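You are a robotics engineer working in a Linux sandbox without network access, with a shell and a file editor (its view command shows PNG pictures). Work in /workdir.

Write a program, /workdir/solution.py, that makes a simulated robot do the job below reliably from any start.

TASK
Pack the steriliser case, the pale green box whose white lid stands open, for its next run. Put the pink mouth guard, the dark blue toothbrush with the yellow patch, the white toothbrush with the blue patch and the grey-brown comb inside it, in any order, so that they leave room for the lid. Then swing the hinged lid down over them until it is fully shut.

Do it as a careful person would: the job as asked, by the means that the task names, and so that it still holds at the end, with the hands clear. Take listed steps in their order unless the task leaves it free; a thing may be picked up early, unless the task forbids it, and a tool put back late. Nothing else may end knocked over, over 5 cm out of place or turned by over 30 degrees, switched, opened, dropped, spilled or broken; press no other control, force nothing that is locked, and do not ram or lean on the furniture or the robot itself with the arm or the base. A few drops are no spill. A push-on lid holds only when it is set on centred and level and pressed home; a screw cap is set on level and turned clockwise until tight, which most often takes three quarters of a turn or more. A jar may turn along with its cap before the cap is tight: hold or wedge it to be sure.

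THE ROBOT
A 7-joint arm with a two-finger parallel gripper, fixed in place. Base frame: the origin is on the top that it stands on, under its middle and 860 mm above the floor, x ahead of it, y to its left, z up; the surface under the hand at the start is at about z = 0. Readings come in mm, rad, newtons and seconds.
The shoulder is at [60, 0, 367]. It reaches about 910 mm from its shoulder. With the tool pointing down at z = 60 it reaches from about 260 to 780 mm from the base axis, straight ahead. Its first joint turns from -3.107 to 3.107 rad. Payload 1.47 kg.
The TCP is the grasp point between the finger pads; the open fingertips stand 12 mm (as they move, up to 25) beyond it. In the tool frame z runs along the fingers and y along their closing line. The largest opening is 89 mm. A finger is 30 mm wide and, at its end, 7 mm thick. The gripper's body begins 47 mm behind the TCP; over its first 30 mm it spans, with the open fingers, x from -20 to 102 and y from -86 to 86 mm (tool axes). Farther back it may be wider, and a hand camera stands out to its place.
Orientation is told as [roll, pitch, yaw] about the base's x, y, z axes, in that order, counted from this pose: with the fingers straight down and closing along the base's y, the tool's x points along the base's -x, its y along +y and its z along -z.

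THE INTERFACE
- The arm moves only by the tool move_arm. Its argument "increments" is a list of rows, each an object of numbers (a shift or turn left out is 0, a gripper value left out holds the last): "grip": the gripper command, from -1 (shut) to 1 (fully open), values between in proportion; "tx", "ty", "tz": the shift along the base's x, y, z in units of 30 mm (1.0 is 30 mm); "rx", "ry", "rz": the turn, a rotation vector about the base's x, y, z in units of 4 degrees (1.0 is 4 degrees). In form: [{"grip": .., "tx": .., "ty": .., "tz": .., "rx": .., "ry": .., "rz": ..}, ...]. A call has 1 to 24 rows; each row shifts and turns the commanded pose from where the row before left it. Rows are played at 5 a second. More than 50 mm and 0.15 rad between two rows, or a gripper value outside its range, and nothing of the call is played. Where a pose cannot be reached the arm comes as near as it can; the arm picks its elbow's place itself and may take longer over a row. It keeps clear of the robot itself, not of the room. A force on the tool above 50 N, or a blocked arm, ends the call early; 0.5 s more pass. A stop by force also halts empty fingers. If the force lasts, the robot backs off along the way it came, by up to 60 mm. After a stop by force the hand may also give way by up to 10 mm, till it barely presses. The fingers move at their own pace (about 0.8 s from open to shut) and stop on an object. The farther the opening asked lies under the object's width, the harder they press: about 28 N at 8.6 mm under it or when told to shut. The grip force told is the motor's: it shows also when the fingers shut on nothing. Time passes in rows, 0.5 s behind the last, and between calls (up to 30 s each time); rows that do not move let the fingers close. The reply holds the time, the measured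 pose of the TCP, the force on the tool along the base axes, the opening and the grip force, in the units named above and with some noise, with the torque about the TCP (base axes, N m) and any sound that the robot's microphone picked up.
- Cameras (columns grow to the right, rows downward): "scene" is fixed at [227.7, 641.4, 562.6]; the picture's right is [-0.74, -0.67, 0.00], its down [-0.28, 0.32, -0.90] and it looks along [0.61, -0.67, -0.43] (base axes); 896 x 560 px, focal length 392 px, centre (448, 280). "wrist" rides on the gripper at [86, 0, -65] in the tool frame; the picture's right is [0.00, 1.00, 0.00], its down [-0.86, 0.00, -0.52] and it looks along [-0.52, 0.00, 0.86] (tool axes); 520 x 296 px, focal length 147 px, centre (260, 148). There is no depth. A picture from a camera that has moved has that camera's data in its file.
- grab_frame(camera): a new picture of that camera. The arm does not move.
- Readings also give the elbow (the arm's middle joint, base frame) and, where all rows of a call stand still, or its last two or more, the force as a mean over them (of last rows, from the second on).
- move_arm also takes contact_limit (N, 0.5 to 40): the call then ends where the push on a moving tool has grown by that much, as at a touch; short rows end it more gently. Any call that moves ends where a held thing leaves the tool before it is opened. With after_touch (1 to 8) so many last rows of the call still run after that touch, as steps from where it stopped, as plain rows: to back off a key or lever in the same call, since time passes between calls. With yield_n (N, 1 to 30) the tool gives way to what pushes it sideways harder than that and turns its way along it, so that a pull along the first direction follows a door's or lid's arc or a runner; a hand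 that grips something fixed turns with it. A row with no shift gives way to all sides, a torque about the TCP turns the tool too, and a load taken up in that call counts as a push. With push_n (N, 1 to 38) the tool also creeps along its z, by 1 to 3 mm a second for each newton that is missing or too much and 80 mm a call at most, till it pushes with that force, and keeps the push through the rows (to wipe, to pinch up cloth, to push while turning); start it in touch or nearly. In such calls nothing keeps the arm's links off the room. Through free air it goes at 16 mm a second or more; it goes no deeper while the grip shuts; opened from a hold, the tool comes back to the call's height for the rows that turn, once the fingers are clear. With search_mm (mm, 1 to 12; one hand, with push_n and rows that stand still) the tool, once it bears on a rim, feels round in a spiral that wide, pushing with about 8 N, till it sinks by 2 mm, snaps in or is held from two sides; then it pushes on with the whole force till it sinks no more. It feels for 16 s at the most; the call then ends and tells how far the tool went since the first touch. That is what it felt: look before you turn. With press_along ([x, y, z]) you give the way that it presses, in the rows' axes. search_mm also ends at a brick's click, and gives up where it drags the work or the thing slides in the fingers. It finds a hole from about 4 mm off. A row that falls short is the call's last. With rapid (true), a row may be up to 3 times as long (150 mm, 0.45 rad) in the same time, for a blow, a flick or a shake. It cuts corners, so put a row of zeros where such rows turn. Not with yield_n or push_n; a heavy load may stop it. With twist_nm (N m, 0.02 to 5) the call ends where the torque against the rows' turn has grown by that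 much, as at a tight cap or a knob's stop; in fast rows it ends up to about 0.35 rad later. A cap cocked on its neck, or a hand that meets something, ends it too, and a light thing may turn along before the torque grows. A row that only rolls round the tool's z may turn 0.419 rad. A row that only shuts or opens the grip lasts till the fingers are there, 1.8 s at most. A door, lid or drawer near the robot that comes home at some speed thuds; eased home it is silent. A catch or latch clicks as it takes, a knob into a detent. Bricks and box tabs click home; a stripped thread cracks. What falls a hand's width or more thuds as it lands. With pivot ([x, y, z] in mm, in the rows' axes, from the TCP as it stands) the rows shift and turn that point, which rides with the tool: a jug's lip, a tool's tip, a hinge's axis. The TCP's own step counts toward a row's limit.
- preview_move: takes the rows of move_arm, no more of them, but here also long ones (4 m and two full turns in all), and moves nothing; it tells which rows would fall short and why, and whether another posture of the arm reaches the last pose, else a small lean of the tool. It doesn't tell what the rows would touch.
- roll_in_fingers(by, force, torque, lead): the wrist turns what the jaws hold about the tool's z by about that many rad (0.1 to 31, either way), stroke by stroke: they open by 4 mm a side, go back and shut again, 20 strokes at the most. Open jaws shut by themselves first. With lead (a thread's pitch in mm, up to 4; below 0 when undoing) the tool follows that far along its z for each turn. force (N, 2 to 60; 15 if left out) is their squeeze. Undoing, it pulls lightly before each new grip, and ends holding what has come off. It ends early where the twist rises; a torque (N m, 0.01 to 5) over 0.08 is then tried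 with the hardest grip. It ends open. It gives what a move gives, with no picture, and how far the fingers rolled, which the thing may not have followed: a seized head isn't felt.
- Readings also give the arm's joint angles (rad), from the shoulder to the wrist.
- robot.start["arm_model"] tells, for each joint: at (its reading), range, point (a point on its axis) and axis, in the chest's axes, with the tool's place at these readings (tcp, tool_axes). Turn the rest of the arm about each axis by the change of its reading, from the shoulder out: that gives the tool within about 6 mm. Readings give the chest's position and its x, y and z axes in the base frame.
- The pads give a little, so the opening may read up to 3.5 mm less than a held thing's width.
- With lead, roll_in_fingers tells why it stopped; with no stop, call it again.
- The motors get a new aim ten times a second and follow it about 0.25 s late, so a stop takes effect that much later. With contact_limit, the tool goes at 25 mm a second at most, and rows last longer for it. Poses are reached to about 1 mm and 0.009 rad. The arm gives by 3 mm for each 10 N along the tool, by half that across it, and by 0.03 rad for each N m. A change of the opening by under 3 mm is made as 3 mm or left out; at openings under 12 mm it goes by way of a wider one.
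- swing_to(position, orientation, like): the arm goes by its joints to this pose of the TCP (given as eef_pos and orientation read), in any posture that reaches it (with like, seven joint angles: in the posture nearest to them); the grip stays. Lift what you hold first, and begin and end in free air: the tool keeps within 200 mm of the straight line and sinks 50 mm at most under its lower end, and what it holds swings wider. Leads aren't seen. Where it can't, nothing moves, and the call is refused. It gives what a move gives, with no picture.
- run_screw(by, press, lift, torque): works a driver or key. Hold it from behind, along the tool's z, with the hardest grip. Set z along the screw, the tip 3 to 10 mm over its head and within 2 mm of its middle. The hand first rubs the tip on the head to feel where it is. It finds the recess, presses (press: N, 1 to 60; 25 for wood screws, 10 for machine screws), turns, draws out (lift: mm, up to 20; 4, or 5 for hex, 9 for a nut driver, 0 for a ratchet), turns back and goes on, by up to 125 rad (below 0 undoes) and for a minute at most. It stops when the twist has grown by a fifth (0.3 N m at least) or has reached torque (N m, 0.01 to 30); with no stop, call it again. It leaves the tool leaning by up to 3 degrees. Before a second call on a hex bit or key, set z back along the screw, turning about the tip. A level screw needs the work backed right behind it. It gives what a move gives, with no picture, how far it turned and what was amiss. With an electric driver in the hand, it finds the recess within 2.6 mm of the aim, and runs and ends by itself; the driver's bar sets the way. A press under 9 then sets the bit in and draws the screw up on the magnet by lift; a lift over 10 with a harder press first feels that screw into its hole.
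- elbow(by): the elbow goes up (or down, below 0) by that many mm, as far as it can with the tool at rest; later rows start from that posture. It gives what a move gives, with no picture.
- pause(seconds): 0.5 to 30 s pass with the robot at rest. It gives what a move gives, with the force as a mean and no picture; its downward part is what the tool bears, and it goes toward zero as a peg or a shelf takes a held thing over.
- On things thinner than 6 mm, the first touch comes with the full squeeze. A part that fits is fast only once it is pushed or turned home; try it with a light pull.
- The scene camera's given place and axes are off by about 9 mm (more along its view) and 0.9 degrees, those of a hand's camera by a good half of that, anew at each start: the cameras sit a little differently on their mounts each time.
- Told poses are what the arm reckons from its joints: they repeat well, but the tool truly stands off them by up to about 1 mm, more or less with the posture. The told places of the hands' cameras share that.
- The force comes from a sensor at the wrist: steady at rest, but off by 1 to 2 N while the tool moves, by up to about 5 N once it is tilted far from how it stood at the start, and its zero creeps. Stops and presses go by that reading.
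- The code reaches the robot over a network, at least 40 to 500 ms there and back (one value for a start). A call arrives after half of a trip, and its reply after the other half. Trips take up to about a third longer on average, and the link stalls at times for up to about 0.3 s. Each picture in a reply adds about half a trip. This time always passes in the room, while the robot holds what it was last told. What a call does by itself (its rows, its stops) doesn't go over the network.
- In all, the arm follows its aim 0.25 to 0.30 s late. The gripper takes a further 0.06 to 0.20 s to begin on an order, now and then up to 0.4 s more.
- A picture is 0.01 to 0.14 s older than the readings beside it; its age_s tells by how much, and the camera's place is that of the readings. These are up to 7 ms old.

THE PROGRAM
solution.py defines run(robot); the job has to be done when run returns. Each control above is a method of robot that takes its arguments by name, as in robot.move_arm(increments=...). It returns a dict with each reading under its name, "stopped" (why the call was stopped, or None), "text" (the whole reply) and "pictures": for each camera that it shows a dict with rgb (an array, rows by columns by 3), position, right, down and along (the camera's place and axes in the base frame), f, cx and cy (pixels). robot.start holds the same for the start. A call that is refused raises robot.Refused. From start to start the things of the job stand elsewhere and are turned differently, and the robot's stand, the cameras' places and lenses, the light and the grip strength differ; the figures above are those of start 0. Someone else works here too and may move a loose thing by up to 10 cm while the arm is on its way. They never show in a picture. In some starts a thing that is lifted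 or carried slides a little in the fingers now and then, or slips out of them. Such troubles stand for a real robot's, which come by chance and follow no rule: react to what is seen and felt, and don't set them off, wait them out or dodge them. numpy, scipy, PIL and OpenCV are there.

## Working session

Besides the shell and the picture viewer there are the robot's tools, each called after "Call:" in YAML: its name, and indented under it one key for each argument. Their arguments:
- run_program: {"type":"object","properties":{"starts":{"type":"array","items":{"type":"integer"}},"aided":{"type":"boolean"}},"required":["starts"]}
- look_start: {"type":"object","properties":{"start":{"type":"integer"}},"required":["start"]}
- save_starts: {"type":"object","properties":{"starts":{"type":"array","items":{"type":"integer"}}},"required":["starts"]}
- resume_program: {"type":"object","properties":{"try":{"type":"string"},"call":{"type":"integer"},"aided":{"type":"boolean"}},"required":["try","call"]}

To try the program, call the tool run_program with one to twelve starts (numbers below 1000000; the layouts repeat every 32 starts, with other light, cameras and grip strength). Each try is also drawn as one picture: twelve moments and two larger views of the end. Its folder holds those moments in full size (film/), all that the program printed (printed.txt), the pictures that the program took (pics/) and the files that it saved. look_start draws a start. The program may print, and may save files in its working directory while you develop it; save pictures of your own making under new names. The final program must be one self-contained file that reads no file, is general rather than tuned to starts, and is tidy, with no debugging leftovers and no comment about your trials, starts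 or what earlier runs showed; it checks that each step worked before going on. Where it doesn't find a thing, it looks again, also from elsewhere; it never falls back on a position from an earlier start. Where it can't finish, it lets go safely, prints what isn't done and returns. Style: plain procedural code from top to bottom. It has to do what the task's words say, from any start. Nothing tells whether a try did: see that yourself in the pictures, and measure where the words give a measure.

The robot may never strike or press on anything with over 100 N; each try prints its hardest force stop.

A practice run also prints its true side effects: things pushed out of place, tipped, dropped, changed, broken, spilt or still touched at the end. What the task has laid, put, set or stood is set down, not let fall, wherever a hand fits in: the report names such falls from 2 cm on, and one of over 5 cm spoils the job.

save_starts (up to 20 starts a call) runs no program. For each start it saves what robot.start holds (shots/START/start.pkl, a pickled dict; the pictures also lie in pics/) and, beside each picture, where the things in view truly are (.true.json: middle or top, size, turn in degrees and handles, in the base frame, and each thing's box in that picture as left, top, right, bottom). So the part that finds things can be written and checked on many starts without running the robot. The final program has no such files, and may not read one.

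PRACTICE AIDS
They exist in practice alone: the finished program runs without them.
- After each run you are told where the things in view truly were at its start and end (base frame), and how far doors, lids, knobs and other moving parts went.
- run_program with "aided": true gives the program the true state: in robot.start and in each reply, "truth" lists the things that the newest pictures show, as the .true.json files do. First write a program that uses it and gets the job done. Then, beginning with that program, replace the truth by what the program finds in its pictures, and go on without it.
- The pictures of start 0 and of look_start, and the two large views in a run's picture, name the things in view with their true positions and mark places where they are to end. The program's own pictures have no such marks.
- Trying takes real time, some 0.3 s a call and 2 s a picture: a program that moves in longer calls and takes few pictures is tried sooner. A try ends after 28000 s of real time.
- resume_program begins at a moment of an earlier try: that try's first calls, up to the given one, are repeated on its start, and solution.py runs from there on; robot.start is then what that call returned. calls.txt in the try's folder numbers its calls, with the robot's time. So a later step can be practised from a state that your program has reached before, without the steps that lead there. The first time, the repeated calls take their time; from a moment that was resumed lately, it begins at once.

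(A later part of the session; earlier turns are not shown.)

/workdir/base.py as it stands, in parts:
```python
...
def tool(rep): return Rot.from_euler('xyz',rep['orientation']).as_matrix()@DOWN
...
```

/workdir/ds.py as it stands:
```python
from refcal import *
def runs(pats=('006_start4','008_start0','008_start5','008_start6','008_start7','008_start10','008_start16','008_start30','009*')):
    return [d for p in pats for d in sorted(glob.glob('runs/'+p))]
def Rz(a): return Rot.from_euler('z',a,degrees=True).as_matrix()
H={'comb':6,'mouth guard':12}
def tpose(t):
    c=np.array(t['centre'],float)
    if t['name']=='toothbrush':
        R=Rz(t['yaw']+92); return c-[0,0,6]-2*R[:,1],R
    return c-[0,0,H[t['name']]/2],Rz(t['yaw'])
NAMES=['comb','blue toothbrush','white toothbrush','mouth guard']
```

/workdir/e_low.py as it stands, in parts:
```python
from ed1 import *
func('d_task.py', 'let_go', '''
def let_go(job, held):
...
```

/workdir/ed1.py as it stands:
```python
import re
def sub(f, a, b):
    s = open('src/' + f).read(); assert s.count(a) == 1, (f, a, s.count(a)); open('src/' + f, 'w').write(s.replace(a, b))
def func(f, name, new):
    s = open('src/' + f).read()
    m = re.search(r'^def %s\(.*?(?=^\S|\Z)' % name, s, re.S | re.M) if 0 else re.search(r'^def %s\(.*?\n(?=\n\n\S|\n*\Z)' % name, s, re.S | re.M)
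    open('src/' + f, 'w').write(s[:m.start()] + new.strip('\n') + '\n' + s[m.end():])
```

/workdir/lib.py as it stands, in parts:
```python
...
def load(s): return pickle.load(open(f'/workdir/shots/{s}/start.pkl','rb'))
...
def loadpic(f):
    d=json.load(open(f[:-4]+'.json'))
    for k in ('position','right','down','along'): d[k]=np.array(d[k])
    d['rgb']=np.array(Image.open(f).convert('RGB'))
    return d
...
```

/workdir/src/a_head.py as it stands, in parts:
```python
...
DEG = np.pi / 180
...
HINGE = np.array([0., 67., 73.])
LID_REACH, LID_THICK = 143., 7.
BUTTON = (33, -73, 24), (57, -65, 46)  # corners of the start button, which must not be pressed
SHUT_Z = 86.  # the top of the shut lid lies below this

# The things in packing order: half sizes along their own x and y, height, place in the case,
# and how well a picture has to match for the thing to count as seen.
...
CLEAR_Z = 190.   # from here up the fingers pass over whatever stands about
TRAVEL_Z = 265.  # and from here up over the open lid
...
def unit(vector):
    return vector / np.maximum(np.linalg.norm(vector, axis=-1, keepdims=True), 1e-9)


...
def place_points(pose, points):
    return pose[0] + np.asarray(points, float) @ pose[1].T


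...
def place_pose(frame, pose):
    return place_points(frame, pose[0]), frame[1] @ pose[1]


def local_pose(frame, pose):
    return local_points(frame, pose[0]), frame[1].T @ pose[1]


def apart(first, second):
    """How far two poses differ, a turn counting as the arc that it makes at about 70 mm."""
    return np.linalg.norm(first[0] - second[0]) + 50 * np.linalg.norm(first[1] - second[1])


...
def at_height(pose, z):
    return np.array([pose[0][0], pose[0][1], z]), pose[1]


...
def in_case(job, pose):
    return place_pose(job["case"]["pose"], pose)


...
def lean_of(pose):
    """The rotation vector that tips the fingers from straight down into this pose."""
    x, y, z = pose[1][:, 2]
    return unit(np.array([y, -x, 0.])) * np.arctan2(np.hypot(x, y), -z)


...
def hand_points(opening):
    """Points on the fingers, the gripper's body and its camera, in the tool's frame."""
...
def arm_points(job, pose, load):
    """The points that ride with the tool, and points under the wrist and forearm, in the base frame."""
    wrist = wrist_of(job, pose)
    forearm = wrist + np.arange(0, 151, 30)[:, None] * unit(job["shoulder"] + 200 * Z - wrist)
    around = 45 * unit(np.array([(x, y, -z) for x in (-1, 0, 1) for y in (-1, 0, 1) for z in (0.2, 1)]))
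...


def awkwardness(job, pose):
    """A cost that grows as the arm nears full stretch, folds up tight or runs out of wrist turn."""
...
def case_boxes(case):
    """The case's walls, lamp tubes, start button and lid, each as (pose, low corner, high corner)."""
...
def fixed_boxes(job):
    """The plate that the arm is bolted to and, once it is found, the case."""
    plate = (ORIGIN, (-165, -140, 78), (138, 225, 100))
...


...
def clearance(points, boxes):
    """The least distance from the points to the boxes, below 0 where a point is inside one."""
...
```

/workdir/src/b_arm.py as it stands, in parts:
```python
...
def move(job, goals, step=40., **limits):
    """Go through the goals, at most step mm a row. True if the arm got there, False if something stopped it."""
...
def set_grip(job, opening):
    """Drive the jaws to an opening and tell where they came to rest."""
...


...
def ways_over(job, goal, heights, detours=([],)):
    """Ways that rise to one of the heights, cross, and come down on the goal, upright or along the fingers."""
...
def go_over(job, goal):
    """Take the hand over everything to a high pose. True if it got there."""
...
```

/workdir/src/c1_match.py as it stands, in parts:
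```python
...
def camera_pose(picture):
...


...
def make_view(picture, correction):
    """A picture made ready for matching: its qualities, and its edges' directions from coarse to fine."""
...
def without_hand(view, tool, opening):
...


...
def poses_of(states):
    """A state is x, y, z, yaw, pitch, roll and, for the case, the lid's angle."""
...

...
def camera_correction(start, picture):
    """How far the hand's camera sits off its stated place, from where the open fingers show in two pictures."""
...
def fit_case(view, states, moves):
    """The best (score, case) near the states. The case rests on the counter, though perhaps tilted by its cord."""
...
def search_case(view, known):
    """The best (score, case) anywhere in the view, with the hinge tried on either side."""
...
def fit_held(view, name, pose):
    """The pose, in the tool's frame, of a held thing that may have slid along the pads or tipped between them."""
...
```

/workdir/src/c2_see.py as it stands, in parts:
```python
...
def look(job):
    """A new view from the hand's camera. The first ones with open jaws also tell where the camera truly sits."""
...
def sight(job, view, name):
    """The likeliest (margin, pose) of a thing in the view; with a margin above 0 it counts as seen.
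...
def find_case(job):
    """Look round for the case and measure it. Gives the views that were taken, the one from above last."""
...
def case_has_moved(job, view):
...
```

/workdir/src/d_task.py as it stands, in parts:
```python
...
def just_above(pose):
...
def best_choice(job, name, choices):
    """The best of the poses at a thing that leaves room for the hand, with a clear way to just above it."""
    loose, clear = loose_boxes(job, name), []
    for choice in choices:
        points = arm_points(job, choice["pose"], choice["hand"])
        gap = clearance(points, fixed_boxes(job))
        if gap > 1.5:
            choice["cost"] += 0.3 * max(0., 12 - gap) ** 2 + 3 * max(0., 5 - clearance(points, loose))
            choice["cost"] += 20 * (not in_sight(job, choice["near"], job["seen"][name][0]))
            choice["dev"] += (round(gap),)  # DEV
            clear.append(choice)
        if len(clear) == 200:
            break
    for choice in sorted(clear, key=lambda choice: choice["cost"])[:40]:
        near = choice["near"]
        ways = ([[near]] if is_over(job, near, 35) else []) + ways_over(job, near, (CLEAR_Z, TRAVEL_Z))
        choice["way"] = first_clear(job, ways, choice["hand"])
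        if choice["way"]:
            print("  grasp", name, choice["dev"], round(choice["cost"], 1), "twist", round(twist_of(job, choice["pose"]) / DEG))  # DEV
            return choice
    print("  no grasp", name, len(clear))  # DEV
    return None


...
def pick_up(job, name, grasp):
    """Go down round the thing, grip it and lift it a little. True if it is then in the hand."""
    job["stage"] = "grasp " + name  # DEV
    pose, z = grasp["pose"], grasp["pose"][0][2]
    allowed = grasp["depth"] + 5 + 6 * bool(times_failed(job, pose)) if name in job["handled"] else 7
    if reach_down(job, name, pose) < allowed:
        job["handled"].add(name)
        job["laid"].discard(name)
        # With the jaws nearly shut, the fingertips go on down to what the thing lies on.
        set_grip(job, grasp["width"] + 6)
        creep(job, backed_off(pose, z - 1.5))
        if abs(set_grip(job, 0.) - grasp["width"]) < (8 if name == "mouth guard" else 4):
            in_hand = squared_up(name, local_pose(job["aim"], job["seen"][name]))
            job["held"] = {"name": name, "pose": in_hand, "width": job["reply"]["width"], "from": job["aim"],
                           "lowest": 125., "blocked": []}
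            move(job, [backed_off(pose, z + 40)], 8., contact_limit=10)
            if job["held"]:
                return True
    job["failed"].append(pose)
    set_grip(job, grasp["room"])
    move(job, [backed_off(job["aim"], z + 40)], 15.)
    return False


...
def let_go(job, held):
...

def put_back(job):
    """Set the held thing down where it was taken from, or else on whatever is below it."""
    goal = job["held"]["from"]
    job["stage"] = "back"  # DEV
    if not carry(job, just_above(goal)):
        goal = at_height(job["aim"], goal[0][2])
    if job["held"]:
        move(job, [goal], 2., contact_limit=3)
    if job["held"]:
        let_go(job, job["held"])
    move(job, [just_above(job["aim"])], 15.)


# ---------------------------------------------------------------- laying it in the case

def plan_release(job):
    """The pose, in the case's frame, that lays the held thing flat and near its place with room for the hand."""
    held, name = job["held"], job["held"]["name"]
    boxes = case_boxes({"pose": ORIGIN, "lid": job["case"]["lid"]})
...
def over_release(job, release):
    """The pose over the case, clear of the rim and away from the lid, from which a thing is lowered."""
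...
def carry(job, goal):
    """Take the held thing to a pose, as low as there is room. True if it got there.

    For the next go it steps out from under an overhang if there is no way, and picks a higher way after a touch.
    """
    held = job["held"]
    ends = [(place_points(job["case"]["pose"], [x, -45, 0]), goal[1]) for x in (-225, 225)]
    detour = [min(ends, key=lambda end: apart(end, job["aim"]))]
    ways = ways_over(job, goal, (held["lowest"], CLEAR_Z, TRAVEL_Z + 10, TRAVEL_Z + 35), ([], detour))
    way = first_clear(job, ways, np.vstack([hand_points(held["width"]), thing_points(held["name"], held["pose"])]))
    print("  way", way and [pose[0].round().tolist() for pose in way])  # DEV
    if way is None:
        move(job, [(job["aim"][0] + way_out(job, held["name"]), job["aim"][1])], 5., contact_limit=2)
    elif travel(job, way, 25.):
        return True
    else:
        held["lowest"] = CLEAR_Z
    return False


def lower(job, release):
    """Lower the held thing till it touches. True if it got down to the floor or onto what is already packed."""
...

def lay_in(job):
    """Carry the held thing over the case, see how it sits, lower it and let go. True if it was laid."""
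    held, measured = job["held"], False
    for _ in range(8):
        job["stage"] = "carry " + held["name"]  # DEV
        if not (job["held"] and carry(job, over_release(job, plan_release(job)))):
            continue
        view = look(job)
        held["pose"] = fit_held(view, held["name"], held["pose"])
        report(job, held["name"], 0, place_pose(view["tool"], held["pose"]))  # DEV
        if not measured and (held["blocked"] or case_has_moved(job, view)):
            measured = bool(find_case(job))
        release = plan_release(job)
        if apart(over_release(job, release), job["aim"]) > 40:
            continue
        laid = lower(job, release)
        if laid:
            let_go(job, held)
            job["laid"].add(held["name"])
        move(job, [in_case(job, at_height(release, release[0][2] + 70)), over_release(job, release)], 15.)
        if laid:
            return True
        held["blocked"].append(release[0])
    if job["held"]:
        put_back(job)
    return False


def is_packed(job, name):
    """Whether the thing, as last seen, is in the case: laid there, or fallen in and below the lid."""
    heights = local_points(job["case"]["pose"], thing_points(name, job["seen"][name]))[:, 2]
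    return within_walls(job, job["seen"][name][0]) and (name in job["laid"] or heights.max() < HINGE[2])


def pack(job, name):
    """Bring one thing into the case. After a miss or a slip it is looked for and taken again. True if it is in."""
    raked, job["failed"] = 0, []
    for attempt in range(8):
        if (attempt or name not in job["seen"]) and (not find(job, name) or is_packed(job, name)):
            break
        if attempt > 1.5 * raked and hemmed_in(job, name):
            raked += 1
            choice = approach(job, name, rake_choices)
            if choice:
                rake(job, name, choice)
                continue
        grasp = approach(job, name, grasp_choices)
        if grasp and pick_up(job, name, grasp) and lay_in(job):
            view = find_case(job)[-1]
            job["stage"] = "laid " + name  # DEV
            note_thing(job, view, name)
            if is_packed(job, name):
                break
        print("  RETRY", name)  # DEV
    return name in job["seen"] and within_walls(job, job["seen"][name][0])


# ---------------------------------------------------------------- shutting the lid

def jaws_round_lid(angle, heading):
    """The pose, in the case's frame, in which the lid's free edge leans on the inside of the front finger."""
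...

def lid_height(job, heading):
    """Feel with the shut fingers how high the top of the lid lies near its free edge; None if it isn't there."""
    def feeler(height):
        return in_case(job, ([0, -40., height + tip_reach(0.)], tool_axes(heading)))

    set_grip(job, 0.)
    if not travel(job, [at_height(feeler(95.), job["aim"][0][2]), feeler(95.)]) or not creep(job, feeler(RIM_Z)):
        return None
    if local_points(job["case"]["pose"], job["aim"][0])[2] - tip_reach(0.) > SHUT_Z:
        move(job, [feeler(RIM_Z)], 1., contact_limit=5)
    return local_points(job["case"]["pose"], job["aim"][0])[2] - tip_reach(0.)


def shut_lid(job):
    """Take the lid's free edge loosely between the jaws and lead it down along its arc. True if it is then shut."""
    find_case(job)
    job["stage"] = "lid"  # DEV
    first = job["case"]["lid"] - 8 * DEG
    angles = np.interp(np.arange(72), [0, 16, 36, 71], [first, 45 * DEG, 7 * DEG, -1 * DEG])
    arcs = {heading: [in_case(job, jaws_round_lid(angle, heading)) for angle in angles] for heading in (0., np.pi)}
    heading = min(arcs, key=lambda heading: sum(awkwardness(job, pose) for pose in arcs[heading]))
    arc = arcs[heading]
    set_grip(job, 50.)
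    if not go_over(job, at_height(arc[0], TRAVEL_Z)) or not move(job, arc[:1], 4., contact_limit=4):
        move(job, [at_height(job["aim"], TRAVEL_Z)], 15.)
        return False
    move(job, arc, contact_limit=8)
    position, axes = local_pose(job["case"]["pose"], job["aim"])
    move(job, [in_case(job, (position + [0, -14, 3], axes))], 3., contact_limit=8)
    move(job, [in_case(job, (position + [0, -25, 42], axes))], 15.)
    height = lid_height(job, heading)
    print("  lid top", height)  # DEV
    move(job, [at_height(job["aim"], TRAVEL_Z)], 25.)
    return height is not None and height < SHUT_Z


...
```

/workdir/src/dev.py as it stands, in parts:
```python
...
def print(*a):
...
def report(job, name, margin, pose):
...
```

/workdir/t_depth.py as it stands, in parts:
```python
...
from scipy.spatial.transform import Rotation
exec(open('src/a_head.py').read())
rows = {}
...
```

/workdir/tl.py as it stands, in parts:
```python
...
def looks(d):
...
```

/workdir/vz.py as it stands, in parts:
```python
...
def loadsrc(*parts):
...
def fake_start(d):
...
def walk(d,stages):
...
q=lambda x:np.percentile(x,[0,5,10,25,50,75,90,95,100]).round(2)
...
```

View /workdir/runs/029_start140/film.png

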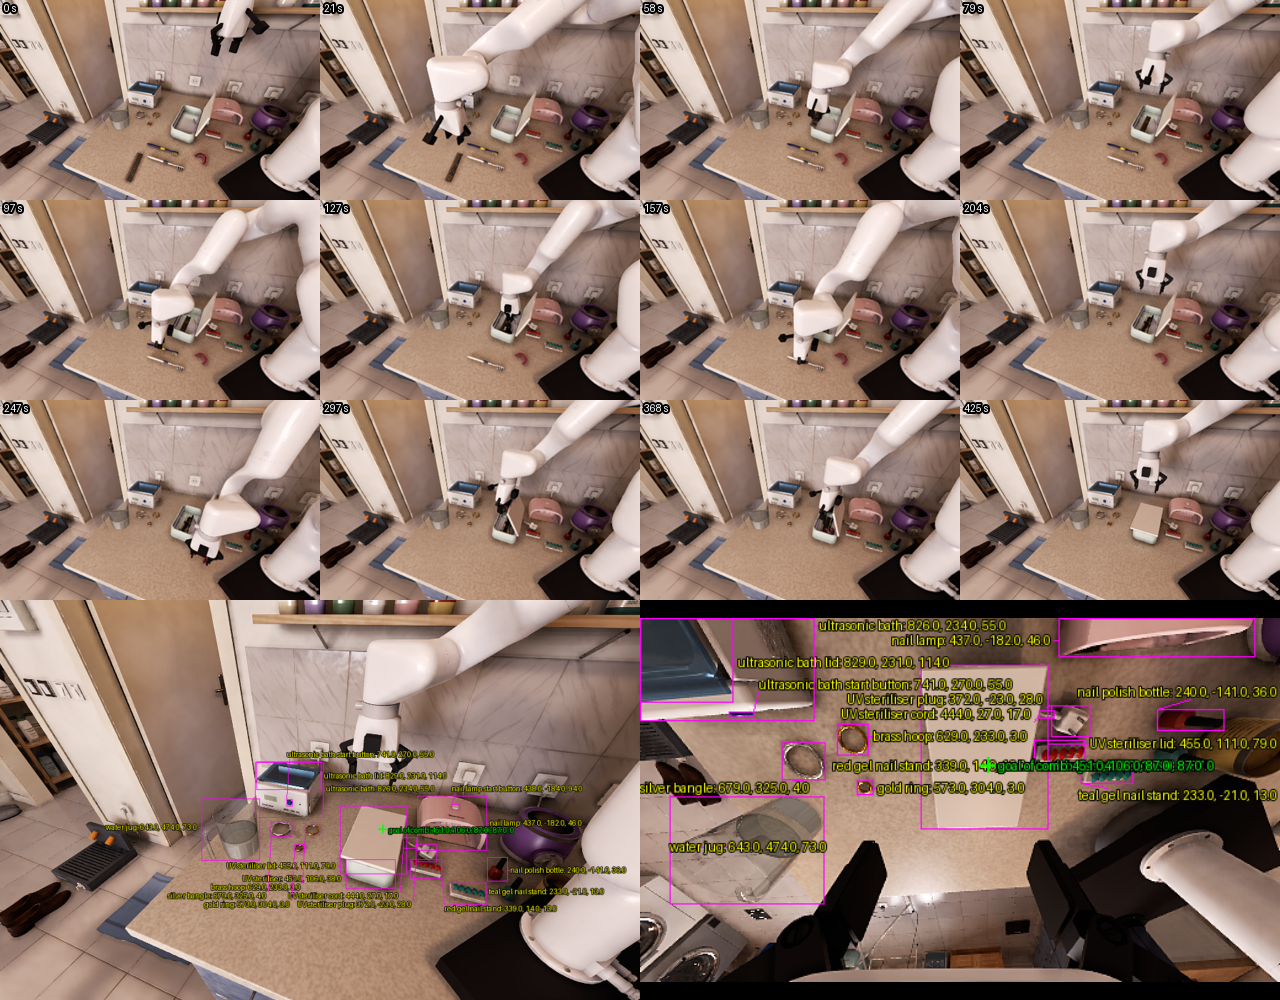

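Call:
run_program:
  starts: [140]
  aided: true

```text
start 140: the program ran to its end; ended at 376 s after 182 calls; force stops 0; side effects: uv box plug tipped; picture: runs/030_start140/film.png
truly, at the start (base frame, mm): mouth guard middle [258.0, 164.0, 6.0], turned -173.0 degrees; UV steriliser middle [458.0, 109.0, 38.0], turned 127.0 degrees; toothbrush middle [383.0, 314.0, 6.0], turned -47.0 degrees; toothbrush middle [315.0, 334.0, 6.0], turned -47.0 degrees; comb middle [361.0, 463.0, 3.0], turned -42.0 degrees; UV steriliser lid middle [387.0, 58.0, 147.0], turned to 103.7 degrees (shut 0.0, open 105.0); sun lotion bottle middle [640.0, -138.0, 681.0], turned -128.0 degrees; make-up remover bottle middle [700.0, -78.0, 674.0], turned -135.0 degrees; UV steriliser plug middle [422.0, -4.0, 22.0], turned -135.0 degrees; sonic fluid bottle middle [760.0, -18.0, 666.0], turned -142.0 degrees; nail lamp start button middle [438.0, -184.0, 94.0], slid to -0.0 (shut 0.0, open 3.0); UV steriliser cord middle [446.0, 34.0, 19.0]; face wash bottle middle [445.0, -332.0, 659.0], turned -135.0 degrees
truly, at the end (base frame, mm): UV steriliser middle [457.0, 108.0, 38.0], turned 128.0 degrees; UV steriliser lid middle [461.0, 113.0, 79.0], turned to -0.0 degrees (shut 0.0, open 105.0); UV steriliser cord middle [446.0, 30.0, 17.0]; UV steriliser plug middle [370.0, -7.0, 29.0], turned -73.0 degrees; brass hoop middle [629.0, 233.0, 3.0], turned -135.0 degrees; gold ring middle [573.0, 304.0, 3.0], turned -135.0 degrees; red gel nail stand middle [339.0, 14.0, 13.0], turned -135.0 degrees; ultrasonic bath start button middle [741.0, 270.0, 55.0], slid to -0.0 (shut 0.0, open 3.0); nail lamp start button middle [438.0, -184.0, 94.0], slid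 to -0.0 (shut 0.0, open 3.0); silver bangle middle [679.0, 325.0, 4.0], turned -135.0 degrees; ultrasonic bath lid middle [829.0, 231.0, 114.0], turned to -0.0 degrees (shut 0.0, open 105.0); nail lamp middle [437.0, -182.0, 46.0], turned -135.0 degrees; teal gel nail stand middle [233.0, -21.0, 13.0], turned -135.0 degrees; ultrasonic bath middle [826.0, 234.0, 55.0], turned -135.0 degrees; water jug middle [643.0, 474.0, 73.0], turned 115.0 degrees; nail polish bottle middle [240.0, -141.0, 36.0], turned -135.0 degrees
truly, parts that move: UV steriliser lid turns from 0 (shut) to 105 (open) degrees: 103.7 at the start, -0 to 105 on the way, -0 at the end; nail lamp start button slides from 0 (shut) to 3 (open) mm: -0 at the start, -0 to -0 on the way, -0 at the end; ultrasonic bath start button slides from 0 (shut) to 3 (open) mm: -0 at the start, -0 to -0 on the way, -0 at the end; ultrasonic bath lid turns from 0 (shut) to 105 (open) degrees: -0 at the start, -0 to -0 on the way, -0 at the end; UV steriliser start button slides from 0 (shut) to 3 (open) mm: -0 at the start, -0 to -0 on the way, -0 at the end
The white toothbrush slipped out of the fingers.
The case is packed and its lid is shut.
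```

```bash
cd /workdir && cat vz.py | head -30; grep -n '^def ' src/c1_match.py; sed -n '/^def make_view/,/^def without/p;/^def fit_case/,/^def camera_corr/p' src/c1_match.py | head -110; cat runs/029_start140/pics/121_wrist.json | head -c 700
```

```text
from ds import *
import time
G={}
def loadsrc(*parts):
    exec(''.join(open(f'/workdir/src/{p}.py').read() for p in ('a_head','b_arm')+parts),G); return G
def fake_start(d):
    p=loadpic(d+'/pics/000_wrist.png'); s0=load(0)
    mount=G['local_pose'](G['camera_pose'](s0['pictures']['wrist']),G['measured_pose'](s0))
    t=G['place_pose'](G['camera_pose'](p),mount)
    return {'pictures':{'wrist':p},'eef_pos':t[0],'orientation':Rot.from_matrix(t[1]@np.diag([-1,1,-1.])).as_euler('xyz')},mount
def fcal(d):
    l=[l for l in looks(d) if l['camera']=='wrist'][0]
    return G['camera_correction'](fake_start(d)[0],loadpic(l['file']))

def tcase(T):
    b,l=T['UV steriliser'],T['UV steriliser lid']; x=-np.array(l['axis'])
    R=Rz(np.degrees(np.arctan2(x[1],x[0])))@G['turn'](-G['Y']*x[2])
    return {'pose':(np.array(b['centre'])-35*R[:,2],R),'lid':np.radians(l['now'])}
def walk(d,stages):
    c=fcal(d)[1]; T={}; mount=fake_start(d)[1]
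    for n,t in truth(int(d.split('start')[1])%32).items(): T[tname(t)]=t
    for l in looks(d):
        now={tname(t):t for t in l['truth']}; T.update(now)
        if l['camera']!='wrist' or l['stage'].split()[0] not in stages: continue
        p=loadpic(l['file']); l['tool']=G['place_pose'](G['camera_pose'](p),mount); l['c']=c
        yield l,dict(G['without_hand'](G['make_view'](p,c),l['tool'],l['width']),tool=l['tool']),dict(T),now
q=lambda x:np.percentile(x,[0,5,10,25,50,75,90,95,100]).round(2)
def overlay(l,v,items,K=1):
    im=cv2.resize(loadpic(l['file'])['rgb'],None,fx=K,fy=K,interpolation=cv2.INTER_CUBIC)
    for n,pose in items:
9:def edge(weight, *lines, gain=1.5):
15:def band(weight, quality, middle, one_side, other_side, allowance=0.):
20:def stripe(weight, quality, line, reach, allowance=0.):
24:def along_x(first, last, y, z, count):
28:def both_sides(line):
32:def both_ends(line):
36:def brush_model(end, handle, patch_on_handle, patch_on_ground):
48:def comb_model():
60:def near_comb_model():
70:def arch(half, count, z=8.):
75:def guard_model():
83:def rim_line(inset):
92:def case_model():
101:def lid_model():
106:def fingers_model():
126:def camera_pose(picture):
130:def blur(image, sigma):
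134:def make_view(picture, correction):
149:def pixels_of(view, points):
154:def sample(image, pixels):
158:def hiding(view, boxes):
168:def without_hand(view, tool, opening):
175:def cue_fit(view, cue, origins, axes, level):
192:def match(view, name, poses, level):
204:def poses_of(states):
209:def state_of(pose):
213:def climb(rate, states, moves, rounds=18, tries=70):
227:def likely_states(view, name, z, count=14):
249:def camera_correction(start, picture):
263:def fit_case(view, states, moves):
277:def search_case(view, known):
285:def fit_thing(view, name, states, ground, aslant):
303:def fit_held(view, name, pose):
def make_view(picture, correction):
    """A picture made ready for matching: its qualities, and its edges' directions from coarse to fine."""
    rgb = np.asarray(picture["rgb"], np.float32)
    down, right = np.gradient(blur(rgb, 0.7), axis=(0, 1))
    doubled = np.dstack([(down ** 2 - right ** 2).mean(axis=2), (-2 * right * down).mean(axis=2)])
    edges = doubled / (2.2 * blur((right ** 2 + down ** 2).mean(axis=2), 2.) + 6)[..., None]
    logs = np.log(rgb + 12)
    grey = logs.mean(axis=2)
    grain = np.log(blur(np.abs(grey - blur(grey, 1.3)), 1.2) + 0.01)
    return {"pose": place_pose(camera_pose(picture), (correction, np.eye(3))), "f": picture["f"],
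            "centre": np.float32([picture["cx"], picture["cy"]]) - 0.5, "free": np.ones(grey.shape, np.float32),
            "qualities": np.dstack([blur(logs, 0.6), grain]),
            "edges": [blur(edges, 3.5) * 2.6, blur(edges, 1.7) * 1.7, blur(edges, 0.7) * 1.15]}


def pixels_of(view, points):
    """Where points, given in the camera's frame, fall in its picture."""
    return (points[..., :2] * (view["f"] / np.maximum(points[..., 2:], 1.)) + view["centre"]).astype(np.float32)


def sample(image, pixels):
    return cv2.remap(image, pixels, None, cv2.INTER_LINEAR)


def hiding(view, boxes):
    """The view with those parts of its picture left out that the boxes cover."""
    free = view["free"].copy()
    for pose, low, high in boxes:
        points = local_points(view["pose"], place_points(pose, box_points(low, high, 30.)))
        if (points[:, 2] > 10).any():
            cv2.fillConvexPoly(free, cv2.convexHull(np.int32(pixels_of(view, points[points[:, 2] > 10]).round())), 0.)
    return dict(view, free=free)


def without_hand(view, tool, opening):
def fit_case(view, states, moves):
    """The best (score, case) near the states. The case rests on the counter, though perhaps tilted by its cord."""
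    def rate(states, level):
        states[:, 2] = np.abs(states[:, 4:6]) @ (CASE_HALF - 10)
        origins, axes = poses_of(states)
        lids = origins + axes @ HINGE, axes @ Rotation.from_rotvec(-states[:, 6:] * X).as_matrix()
        return (0.75 * match(view, "case", (origins, axes), level) + 0.25 * match(view, "lid", lids, level)
                - 0.002 * states[:, 2])

    best = [state for _, state in climb(rate, states, moves, 12, 50)[:3]]
    score, state = climb(lambda states, _: rate(states, 2), best, moves / 2, 30)[0]
    return score, {"state": state, "pose": poses_of(state), "lid": state[6]}


def search_case(view, known):
    """The best (score, case) anywhere in the view, with the hinge tried on either side."""
    rough = [np.r_[state, 101 * DEG] for state in likely_states(view, "case", 0., 6)]
    rough += [case["state"] for case in known]
    states = [state + flip * np.eye(7)[3] for state in rough for flip in (0, np.pi)]
    return fit_case(view, states, np.diag([9., 9., 0., 5 * DEG, 1.5 * DEG, 1 * DEG, 5 * DEG]))


def fit_thing(view, name, states, ground, aslant):
    """(score, state) near each of the states. Only with aslant may the thing lean or lie above the ground."""
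    def rate(states, level):
        states[:, 2] = np.maximum(states[:, 2], ground + 0.8 * np.abs(states[:, 4:6]) @ THINGS[name]["half"])
        raised = states[:, 2] - ground + np.abs(states[:, 4:6]).sum(axis=1) * THINGS[name]["half"][0]
        return match(view, name, poses_of(states), level) - 0.02 * np.log1p(raised)

    moves = np.diag([7., 7., 0., 7 * DEG, 0., 0.])[[0, 1, 3]]
    fits = climb(rate, states, moves)
    tilts = np.eye(6)[4:] * 6 * DEG * unit(np.array(THINGS[name]["half"]))[:, None]
    for _, state in fits[:4] if aslant else []:
        nearer = np.r_[12 * unit(view["pose"][0] - state[:3]), 0, 0, 0]
        leaning = [state + rise * nearer + pitch * tilts[0]
                   for rise, pitch in ((0, 0), (1, -1), (1, 1), (3, -3), (3, 3))]
        fits += climb(rate, leaning, np.vstack([moves / 2, nearer, tilts]), 30, 50)
    return fits


def fit_held(view, name, pose):
    """The pose, in the tool's frame, of a held thing that may have slid along the pads or tipped between them."""
    def poses(states):
        turns = Rotation.from_rotvec(states[..., 2:] * Y).as_matrix()
        return PAD + turns @ (pose[0] - PAD) + states[..., :2] @ [np.cross(pose[1][:, 2], Y), Y], turns @ pose[1]

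    def rate(states, level):
        return match(view, name, place_pose(view["tool"], poses(states)), level) - np.abs(states) @ [0.0025, 0.005, 0.5]

    return poses(climb(rate, [(slide, 0, 0) for slide in range(-30, 31, 10)], np.diag([5, 1, 4 * DEG]))[0][1])


{"position": [287.4, 91.7, 254.5], "right": [-0.9177, -0.3972, -0.0049], "down": [-0.3424, 0.7847, 0.5169], "along": [-0.2014, 0.476, -0.8561], "f": 147.3, "cx": 260.0, "cy": 148.0, "age_s": 0.101}
```

```bash
cd /workdir && cat > t_140.py <<'EOF'
from vz import *
import glob, pickle
G = loadsrc('c1_match', 'c2_see', 'd_task'); globals().update({k: v for k, v in G.items() if k[0] != '_'})
d = 'runs/029_start140'
st, mount = fake_start(d)
c = camera_correction(st, loadpic(d + '/pics/005_wrist.png'))[1]
L = pickle.load(open('runs/030_start140/looks.pkl', 'rb')); job = L[5]['job']; case = job['case']; case0 = None
for n in (117, 121, 125, 128, 131, 134, 183, 188, 222, 229):
    p = loadpic(d + '/pics/%03d_wrist.png' % n); tool = place_pose(camera_pose(p), mount)
    v = dict(without_hand(make_view(p, c), tool, 80), tool=tool)
    s, k = fit_case(v, [case['state'] + a * DEG * np.eye(7)[6] for a in (0, -12, -24)], np.diag([5., 5., 0., 3 * DEG, 1 * DEG, 1 * DEG, 5 * DEG]))
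    if n == 117: case0 = case = job['case'] = k
    loc = local_pose(case0['pose'], tool)
    line = '%d tool %s in case %s head %.0f lean %s | case %.2f %s | gap to old lid %.0f' % (n, tool[0].round(), loc[0].round(), np.arctan2(loc[1][1, 0], loc[1][0, 0]) / DEG, (lean_of(loc) / DEG).round(), s, np.r_[k['state'][:3], k['state'][3:] / DEG].round(), clearance(arm_points(job, tool, hand_points(76)), case_boxes(case0)[-1:]))
    if 117 < n < 140:
        m, pose = sight(job, v, 'mouth guard'); job['seen']['mouth guard'] = pose; line += ' guard %.2f %s' % (m, pose[0].round())
    print(line)
pickle.dump(job, open('v/job140.pkl', 'wb'))
EOF
./py t_140.py; grep -A22 'hover: mouth' runs/030_start140/log.txt | cut -c1-170 | head -40
```

```text
117 tool [467. 116. 265.] in case [ -0.  -9. 265.] head -180 lean [-0.  0.  0.] | case 0.68 [459. 111.   0. 487.  -0.  -0. 111.] | gap to old lid 92
121 tool [254. 171. 190.] in case [171. 129. 190.] head 167 lean [-0.  0.  0.] | case 0.26 [453. 110.   5. 487.   1.   3. 108.] | gap to old lid 34 guard 0.25 [261. 166.   0.]
125 tool [264. 175.  51.] in case [168. 118.  51.] head -180 lean [-0. -0.  0.] | case 0.25 [477. 105.   1. 486.  -0.   0.  86.] | gap to old lid -3 guard 0.13 [263. 158.   0.]
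128 tool [260. 175.  53.] in case [170. 122.  53.] head 170 lean [1. 8. 0.] | case 0.25 [486.  97.   1. 485.  -0.   1.  83.] | gap to old lid 6 guard 0.02 [255. 162.   0.]
131 tool [255. 173.  53.] in case [171. 127.  53.] head 178 lean [0. 8. 0.] | case 0.25 [487. 110.   0. 481.   0.   0.  97.] | gap to old lid 2 guard 0.02 [255. 162.   0.]
134 tool [257. 170.  51.] in case [168. 127.  51.] head 180 lean [0. 0. 0.] | case 0.26 [476. 114.   0. 481.  -0.   0. 121.] | gap to old lid 5 guard 0.11 [258. 166.   0.]
183 tool [472. 152. 190.] in case [ 25. -35. 190.] head -166 lean [-0.  0.  0.] | case 0.62 [452. 107.   0. 491.   0.   0.  79.] | gap to old lid 77
188 tool [435. 125. 190.] in case [ 26.  10. 190.] head -78 lean [ 0. -0.  0.] | case 0.57 [451. 107.   2. 491.   1.   0. 108.] | gap to old lid 66
222 tool [439. 131. 190.] in case [ 28.   4. 189.] head -161 lean [-0.  0.  0.] | case 0.56 [453. 107.   1. 491.   0.  -0.  81.] | gap to old lid 45
229 tool [467. 117. 265.] in case [  0. -10. 265.] head -180 lean [-0. -0.  0.] | case 0.63 [453. 108.   1. 491.   0.   0.  87.] | gap to old lid 92
  see#17 hover: mouth guard 0.26 [262, 163, 6] [-171, 0, 0] err [-4, 2, 0] t0
  grasp mouth guard ([-1.0, -14.0], 105, 0, 0, 3, 'push', 0, 11) 5.9 twist -107
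   t249 near mouth guard p[253, 173, 190] e0.8 w75.9 F[-0.4, 0.1, 0.2] q[0.5, -0.6, 0.4, 3.0, 0.3, 0.7, 1.7]  
   t256 near mouth guard p[258, 175, 53] e1.1 w75.9 F[-0.1, 0.3, 0.0] q[0.6, 0.3, -0.2, 2.8, -1.2, -0.0, 2.8]  
  see#18 near: mouth guard -0.02 [297, 225, 6] [-178, 0, 0] err [0, 10, 0] t0
  RETRY mouth guard
   t263 lost mouth guard p[257, 166, 264] e1.1 w75.9 F[-0.3, 0.1, -0.3] q[0.8, -0.7, -0.1, 2.8, -0.1, 1.0, -0.3]  
   t267 lost mouth guard p[263, 162, 190] e1.4 w75.9 F[-0.1, -0.1, -0.2] q[1.2, -0.6, -0.6, 2.9, -0.4, 0.8, -1.8]  
   t268 lost mouth guard p[262, 162, 190] e0.7 w88.9 F[-0.1, -0.1, -0.1] q[1.2, -0.6, -0.6, 2.9, -0.4, 0.8, -1.8]  
  see#19 lost: mouth guard 0.19 [296, 233, 6] [-175, 0, 0] err [1, 2, 0] t0
  grasp mouth guard ([3.0, -8.0], 60, 3, 0, 0, 'push', 0, 10) 1.2 twist 19
  grasp mouth guard ([3.0, -8.0], 60, 3, 0, 0, 'push', 0, 10) 1.2 twist 19
   t271 hover mouth guard p[262, 162, 190] e0.7 w75.9 F[-0.1, -0.1, -0.2] q[1.2, -0.6, -0.6, 2.9, -0.4, 0.8, -1.8]  
   t274 hover mouth guard p[293, 240, 190] e1.1 w75.6 F[-0.3, -0.2, -0.2] q[1.0, -0.2, -0.2, 2.7, -0.1, 0.6, -0.3]  
  see#20 hover: mouth guard 0.29 [293, 235, 6] [-174, 0, 0] err [4, 0, 0] t0
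  grasp mouth guard ([3.0, -8.0], 60, 3, 0, 0, 'push', 0, 14) -5.7 twist 20
   t282 near mouth guard p[289, 242, 50] e1.0 w75.6 F[-0.3, -0.2, -0.1] q[1.0, 0.3, -0.1, 2.7, 0.3, 0.1, -0.5]  
  see#21 near: mouth guard 0.30 [293, 232, 6] [-178, 0, 0] err [4, 3, 0] t0
  grasp mouth guard ([3.0, -8.0], 60, 3, 0, 0, 'push', 0, 9) -3.6 twist 16
   t286 grasp mouth guard p[290, 240, 22] e0.5 w75.6 F[0.0, -0.2, 0.0] q[0.9, 0.4, -0.0, 2.7, 0.3, 0.0, -0.5]  
   t287 grasp mouth guard p[290, 240, 22] e0.2 w65.5 F[0.1, -0.1, -0.2] q[0.9, 0.4, -0.0, 2.7, 0.3, 0.0, -0.5]  
   t288 grasp mouth guard p[290, 240, 20] e0.5 w65.5 F[-0.6, 0.5, 1.2] q[0.9, 0.5, -0.0, 2.7, 0.3, 0.0, -0.5]  TOUCH
   t290 grasp mouth guard p[290, 239, 20] e0.5 w66.1 F[0.0, -0.4, 0.6] q[0.9, 0.5, -0.0, 2.7, 0.3, 0.0, -0.5]  TOUCH
   t292 grasp mouth guard p[290, 240, 22] e2.0 w57.7 F[-1.0, 0.5, 5.8] q[0.9, 0.4, -0.0, 2.7, 0.3, 0.0, -0.5]  
   t294 grasp mouth guard p[289, 239, 60] e1.0 w57.7 F[-0.2, -0.3, -0.7] q[1.0, 0.3, -0.2, 2.7, 0.3, 0.2, -0.5]  
  release mouth guard (-90, 0, 0, [32.0, -5.0, 38.0], 12, 14, 6)
  way [[289.0, 239.0, 125.0], [460.0, 151.0, 125.0], [460.0, 151.0, 125.0], [460.0, 151.0, 123.0]]
   t299 carry mouth guard p[289, 239, 125] e0.5 w57.7 F[0.0, -0.2, -0.2] q[1.1, 0.0, -0.3, 2.7, 0.0, 0.4, -0.3]  
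   t307 carry mouth guard p[461, 152, 124] e1.8 w57.7 F[-0.1, 0.0, -0.1] q[0.9, 0.3, -0.5, 2.4, 0.3, 0.5, -0.5]  
  see#22 carry: mouth guard 0.00 [464, 146, 110] [157, -2, 3] err [1, 1, 2] t0
  case check 0.31 9.1
  release mouth guard (-90, 3, 0, [32.0, -0.0, 39.0], 12, 14, 7)
   t315 lower mouth guard p[440, 136, 72] e0.6 w57.7 F[-0.3, 0.0, -0.5] q[0.7, 0.4, -0.3, 2.5, 0.5, 0.2, -0.7]  
   t320 lower mouth guard p[441, 136, 60] e4.3 w57.7 F[0.0, -0.1, 0.4] q[0.7, 0.4, -0.3, 2.5, 0.5, 0.2, -0.7]  TOUCH
   t321 lower mouth guard p[441, 137, 60] e16.6 w57.7 F[-0.4, 0.3, 1.0] q[0.7, 0.4, -0.3, 2.5, 0.5, 0.2, -0.7]  TOUCH
  height 21.4
   t322 lower mouth guard p[441, 137, 60] e0.2 w66.8 F[0.0, 0.0, 0.0] q[0.7, 0.4, -0.3, 2.5, 0.5, 0.2, -0.7]  
```

```bash
cd /workdir; grep -h 'case: case' runs/02[0-7]_start*/log.txt runs/030*/log.txt runs/014*/log.txt | grep err | awk '$4>0.48{print $NF}' > v/liderr.txt; ./py -c "
import numpy as np
e=np.loadtxt('v/liderr.txt'); print(len(e), np.percentile(e,[0,0.5,1,5,25,50,75,95,99,100]).round(1))"; grep -h 'case: case' runs/02[0-7]_start*/log.txt runs/014*/log.txt | awk '$4>0.48' | sed 's/.*, \([0-9.]*\)\] err.*/\1/' | grep -v see | sort -n | awk '{a[NR]=$1} END{print a[1],a[2],a[3],a[5],a[10],a[20],a[int(NR/2)],a[NR-10],a[NR]}'; sed -n '/^def lid_model/,/^def fingers/p' src/c1_match.py; cat mock.py | head -70
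```

```text
254 [-2.3 -2.2 -2.2 -1.6 -0.7  0.3  0.9  1.9  5.2  5.8]
97.8 97.9 98.0 98.1 98.5 98.8 101.0 106.5 110.5
def lid_model():
    side = np.linspace((CASE_HALF[0], -15, LID_THICK / 2), (CASE_HALF[0], 5 - LID_REACH, LID_THICK / 2), 9)
    return [edge(1, *both_ends(side)), *[edge(0.7, along_x(-105, 105, -LID_REACH, z, 13)) for z in (0, LID_THICK)]]


def fingers_model():
import sys,os,runpy,time,numpy as np,copy
from lib import *
from base import tool,DOWN
from scipy.spatial.transform import Rotation as Rot
class R:
    class Refused(Exception): pass
    def __init__(s,k):
        s.start=load(k); s.T=list(truth(k).values()); s.start['truth']=s.T; s.p=np.array(s.start['eef_pos']); s.R=tool(s.start); s.w=88.8; s.t=0; s.held=None; s.n=0
    def rep(s):
        s.n+=1
        if s.held: s.held[0]['centre']=list(s.p+s.R@s.held[1])
        return {'eef_pos':list(s.p),'orientation':list(Rot.from_matrix(s.R@DOWN).as_euler('xyz')),'width':s.w,'stopped':None,'text':'','clock':s.t,'contact_force':0,'torque':0,'joint angles':[0],'truth':copy.deepcopy(s.T)}
    def move_arm(s,increments,**k):
        assert 1<=len(increments)<=24
        for r in increments:
            d=30*np.array([r.get(a,0) for a in('tx','ty','tz')]); w=np.radians(4)*np.array([r.get(a,0) for a in('rx','ry','rz')])
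            assert np.linalg.norm(d)<50 and np.linalg.norm(w)<.15,(d,w)
            s.p=s.p+d; s.R=Rot.from_rotvec(w).as_matrix()@s.R; s.t+=max(.2,np.linalg.norm(d)/25 if k else 0)
            if k.get('contact_limit',9)<1 and s.w==0 and s.p[2]<105: s.p-=d; return dict(s.rep(),stopped='as much as was asked')
            if 'grip' in r:
                s.pw=s.w; s.w=(r['grip']+1)*44.5; s.held=None
                if s.w==0:
                    for t in s.T:
                        if t['name'] in('comb','toothbrush','mouth guard') and np.linalg.norm(s.p+20*s.R[:,2]-t['centre'])<(62 if s.p[2]<45 else 0):
                            if s.held is None or np.linalg.norm(s.held[1]*[.2,1,1])>np.linalg.norm((t['centre']-s.p)@s.R*[.2,1,1]):
                                s.held=(t,(t['centre']-s.p)@s.R); s.w={'comb':30,'toothbrush':11,'mouth guard':58.8 if s.pw>40 else 15}[t['name']]
        s.t+=.8; return s.rep()
    def swing_to(s,position,orientation,like): s.p=np.array(position); s.R=tool({'orientation':orientation}); return s.rep()
    def preview_move(s,increments):
        if len(increments)>24: raise s.Refused('long')
        return {}
    def grab_frame(s,camera): s.t+=1; return s.rep()
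os.makedirs('/tmp/mock',exist_ok=True)
import vz
vz.loadsrc()
os.chdir('/tmp/mock')
for k in map(int,sys.argv[1:]):
    open('log.txt','w').close(); r=R(k); t=time.time(); G={}
    exec(compile(open('/workdir/solution.py').read(),'/workdir/solution.py','exec'),G)
    TT=lambda:{vz.tname(t):t for t in r.T}
    def look(job):
        G['JOB']=job; job['robot'].grab_frame(camera='wrist'); return {'tool':job['aim'],'pose':G['place_pose'](job['aim'],job['mount'])}
    def inview(v,P):
        c=G['local_points'](v['pose'],P); return bool((abs(c[:,:2])<c[:,2:]*[1.7,.9]).all() and np.linalg.norm(c,axis=1).max()<580)
    def sight(job,v,n):
        p=vz.tpose(TT()[n]); P=G['thing_points'](n,p)
        return (.2 if inview(v,P) and (G['in_sight'](job,v['tool'],P) or G['in_sight'](job,v['tool'],p[0]+5*G['Z']) and n in job['seen']) else -.3),p
    def search_case(v,known):
        c=vz.tcase(TT()); c['state']=np.r_[G['state_of'](c['pose']),c['lid']]
        return (.6 if inview(v,c['pose'][0][None]) else .3),c
    G.update(look=look,sight=sight,search_case=search_case,case_has_moved=lambda *a:False,fit_held=lambda v,n,p:p)
    G['run'](r)
    print(k,'sim',round(r.t),'cpu',round(time.time()-t),'calls',r.n,'looks',len(G['_LOG']),flush=True); os.system(f'cp log.txt log{k}.txt; grep -E "RETRY|refused|no grasp" log.txt; grep "grasp mouth guard (" log.txt | tail -1')
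```

```bash
cd /workdir && cat > e_lid.py <<'EOF'
from ed1 import *
sub('a_head.py', '''SHUT_Z = 86.  # the top of the shut lid lies below this
''', '''SHUT_Z = 86.  # the top of the shut lid lies below this
LID_CLEAR = 94 * DEG  # opened less far than this, the lid is in the hand's way
''')
sub('c1_match.py', '''    rough += [case["state"] for case in known]
''', '''    rough += [np.r_[case["state"][:6], lid * DEG] for case in known for lid in (101, 88, 75, 62)]
''')
sub('c1_match.py', '''        origins, axes = poses_of(states)
        lids =''', '''        states[:, 6] = np.minimum(states[:, 6], LID_STOP)
        origins, axes = poses_of(states)
        lids =''')
sub('a_head.py', '''LID_REACH, LID_THICK = 143., 7.
''', '''LID_REACH, LID_THICK, LID_STOP = 143., 7., 105 * DEG
''')
sub('d_task.py', '''        gap = clearance(points, fixed_boxes(job))
        if gap > 1.5:''', '''        gap = clearance(np.vstack([points, points + choice["near"][0] - choice["pose"][0]]), fixed_boxes(job))
        if gap > 1.5:''')
sub('d_task.py', '''"lowest": 125., "blocked": []}''', '''"bumped": False, "blocked": []}''')
sub('d_task.py', '''    ways = ways_over(job, goal, (held["lowest"], CLEAR_Z, TRAVEL_Z + 10, TRAVEL_Z + 35), ([], detour))
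''', '''    heights = [CLEAR_Z, TRAVEL_Z + 10, TRAVEL_Z + 35] + ([] if held["bumped"] else [125.])
    ways = ways_over(job, goal, heights, ([], detour))
''')
sub('d_task.py', '''        held["lowest"] = CLEAR_Z
''', '''        held["bumped"] = True
''')
func('d_task.py', 'put_back', '''
def put_back(job):
    """Set the held thing down where it was taken from, or where a packed thing lay, or else on what is below it."""
    position, axes = job["held"]["from"]
    job["stage"] = "back"  # DEV
    spots = [position, position + 40 * unit((position - job["case"]["pose"][0]) * [1, 1, 0])]
    for spot in 2 * (spots + [job["ground"][name] for name in job["laid"] if name in job["ground"]]):
        goal = at_height((spot, axes), position[2])
        if not job["held"] or carry(job, just_above(goal)):
            break
    else:
        goal = at_height(job["aim"], position[2])
    if job["held"]:
        move(job, [goal], 2., contact_limit=3)
    if job["held"]:
        let_go(job, job["held"])
    move(job, [just_above(job["aim"])], 15.)
''')
func('d_task.py', 'lay_in', '''
def lay_in(job):
    """Carry the held thing over the case, see how it sits, lower it and let go. True if it was laid.

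    After a bump the case is measured anew. If the lid is then in the way, the thing is put back.
    """
    held, measured = job["held"], False
    for _ in range(8):
        if job["held"] and not measured and (held["bumped"] or held["blocked"]):
            measured = bool(find_case(job))
        if not job["held"] or measured and job["case"]["lid"] < LID_CLEAR:
            break
        job["stage"] = "carry " + held["name"]  # DEV
        if not carry(job, over_release(job, plan_release(job))):
            continue
        view = look(job)
        held["pose"] = fit_held(view, held["name"], held["pose"])
        report(job, held["name"], 0, place_pose(view["tool"], held["pose"]))  # DEV
        if not measured and case_has_moved(job, view):
            measured = bool(find_case(job))
        release = plan_release(job)
        if apart(over_release(job, release), job["aim"]) > 40:
            continue
        laid = lower(job, release)
        if laid:
            let_go(job, held)
            job["laid"].add(held["name"])
        move(job, [in_case(job, at_height(release, release[0][2] + 70)), over_release(job, release)], 15.)
        if laid:
            return True
        held["blocked"].append(release[0])
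    if job["held"]:
        put_back(job)
    return False
''')
sub('d_task.py', '''    for attempt in range(8):
        if (attempt or''', '''    for attempt in range(8):
        if job["case"]["lid"] < LID_CLEAR:
            raise_lid(job)
        if (attempt or''')
sub('d_task.py', '# ---------------------------------------------------------------- shutting the lid', '# ---------------------------------------------------------------- moving the lid')
sub('d_task.py', '''def lid_height(job, heading):''', '''def lid_arc(job, angles):
    """The heading of the tool that suits the arm best, and its poses for leading the lid through the angles."""
    arcs = {heading: [in_case(job, jaws_round_lid(angle, heading)) for angle in angles] for heading in (0., np.pi)}
    heading = min(arcs, key=lambda heading: sum(awkwardness(job, pose) for pose in arcs[heading]))
    return heading, arcs[heading]


def lead_lid(job, arc):
    """Take the lid's free edge loosely between the jaws and lead it along the arc. False if they didn't get there."""
    set_grip(job, 50.)
    if not go_over(job, at_height(arc[0], TRAVEL_Z)) or not move(job, arc[:1], 4., contact_limit=4):
        move(job, [at_height(job["aim"], TRAVEL_Z)], 15.)
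        return False
    move(job, arc, contact_limit=8)
    return True


def raise_lid(job):
    """Lead a lid that has been nudged forward back up, and measure where it then stands."""
    job["stage"] = "raise"  # DEV
    _, arc = lid_arc(job, np.linspace(job["case"]["lid"] - 8 * DEG, LID_STOP - 4 * DEG, 23))
    if lead_lid(job, arc):
        move(job, [at_height(job["aim"], TRAVEL_Z)], 15.)
    find_case(job)


def lid_height(job, heading):''')
func('d_task.py', 'shut_lid', '''
def shut_lid(job):
    """Lead the lid down along its arc, slip the finger out from under it and feel its top. True if it is shut."""
    find_case(job)
    job["stage"] = "lid"  # DEV
    first = job["case"]["lid"] - 8 * DEG
    heading, arc = lid_arc(job, np.interp(np.arange(72), [0, 16, 36, 71], [first, 45 * DEG, 7 * DEG, -1 * DEG]))
    if not lead_lid(job, arc):
        return False
    position, axes = local_pose(job["case"]["pose"], job["aim"])
    move(job, [in_case(job, (position + [0, -14, 3], axes))], 3., contact_limit=8)
    move(job, [in_case(job, (position + [0, -25, 42], axes))], 15.)
    height = lid_height(job, heading)
    print("  lid top", height)  # DEV
    move(job, [at_height(job["aim"], TRAVEL_Z)], 25.)
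    return height is not None and height < SHUT_Z
''')
EOF
mkdir -p old/src7 && cp src/a_head.py src/b_arm.py src/c1_match.py src/c2_see.py src/d_task.py old/src7/ && ./py e_lid.py && sed -n '/^def climb/,/^def likely/p' src/c1_match.py
cat > t_lid.py <<'EOF'
from vz import *
import glob, pickle, sys
from multiprocessing import Pool
G = loadsrc('c1_match', 'c2_see', 'd_task'); globals().update({k: v for k, v in G.items() if k[0] != '_' and k != 'walk'})
def one(d):
    out = []
    for l, v, T, now in walk(d, ('case',)):
        s, k = search_case(v, [l['job']['case']])
        out.append((d[5:], round(s, 2), round(k['lid'] / DEG, 1), T['UV steriliser lid']['now'], round(np.linalg.norm(place_points(k['pose'], 35 * Z) - T['UV steriliser']['centre']), 1), bool(l['job']['held'])))
    return out
if __name__ == '__main__':
    ds_ = [f[:-10] for p in sys.argv[1:] for f in sorted(glob.glob('runs/%s_start*/looks.pkl' % p))]
    R = sum(Pool(6).map(one, ds_), [])
    ok = [r for r in R if r[1] > 0.48]
    print(len(R), len(ok), q([r[2] - r[3] for r in ok]), q([r[4] for r in ok]))
    for r in R:
        if r[1] <= 0.48 or abs(r[2] - r[3]) > 3 or r[5] or r[3] < 95: print(*r)
EOF
nproc; timeout 550 ./py t_lid.py 014 023 027 030 025
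```

```text
def climb(rate, states, moves, rounds=18, tries=70):
    """Improve the states by random mixes of the moves, ever smaller. Gives (score, state), best first."""
    random = np.random.default_rng(0)
    states = np.array(states, float)
    for done in np.arange(rounds) / rounds:
        size = (len(states), tries, len(moves))
        mix = random.normal(size=size) * (random.random(size) < 0.6) * 0.04 ** done
        mix[:, 0] = 0
        variants = states[:, None] + mix @ moves
        scores = rate(variants.reshape(-1, states.shape[1]), int(3 * done)).reshape(-1, tries)
        states = variants[np.arange(len(states)), scores.argmax(axis=1)]
    return sorted(zip(scores.max(axis=1), states), key=score_of, reverse=True)


def likely_states(view, name, z, count=14):
2
210 210 [-2.4  -1.75 -1.6  -0.98  0.    0.7   1.    1.2   4.4 ] [0.1  0.6  1.   1.4  2.05 2.7  3.71 4.2  4.8 ]
014_start66 0.62 103.5 105.0 2.5 True
023_start48 0.7 102.9 98.5 3.4 False
023_start48 0.67 103.3 99.6 4.2 False
023_start48 0.68 103.7 99.8 4.0 False
023_start48 0.66 103.6 100.2 4.4 False
023_start48 0.67 104.1 100.7 4.3 False
023_start48 0.66 104.2 100.7 4.5 False
```

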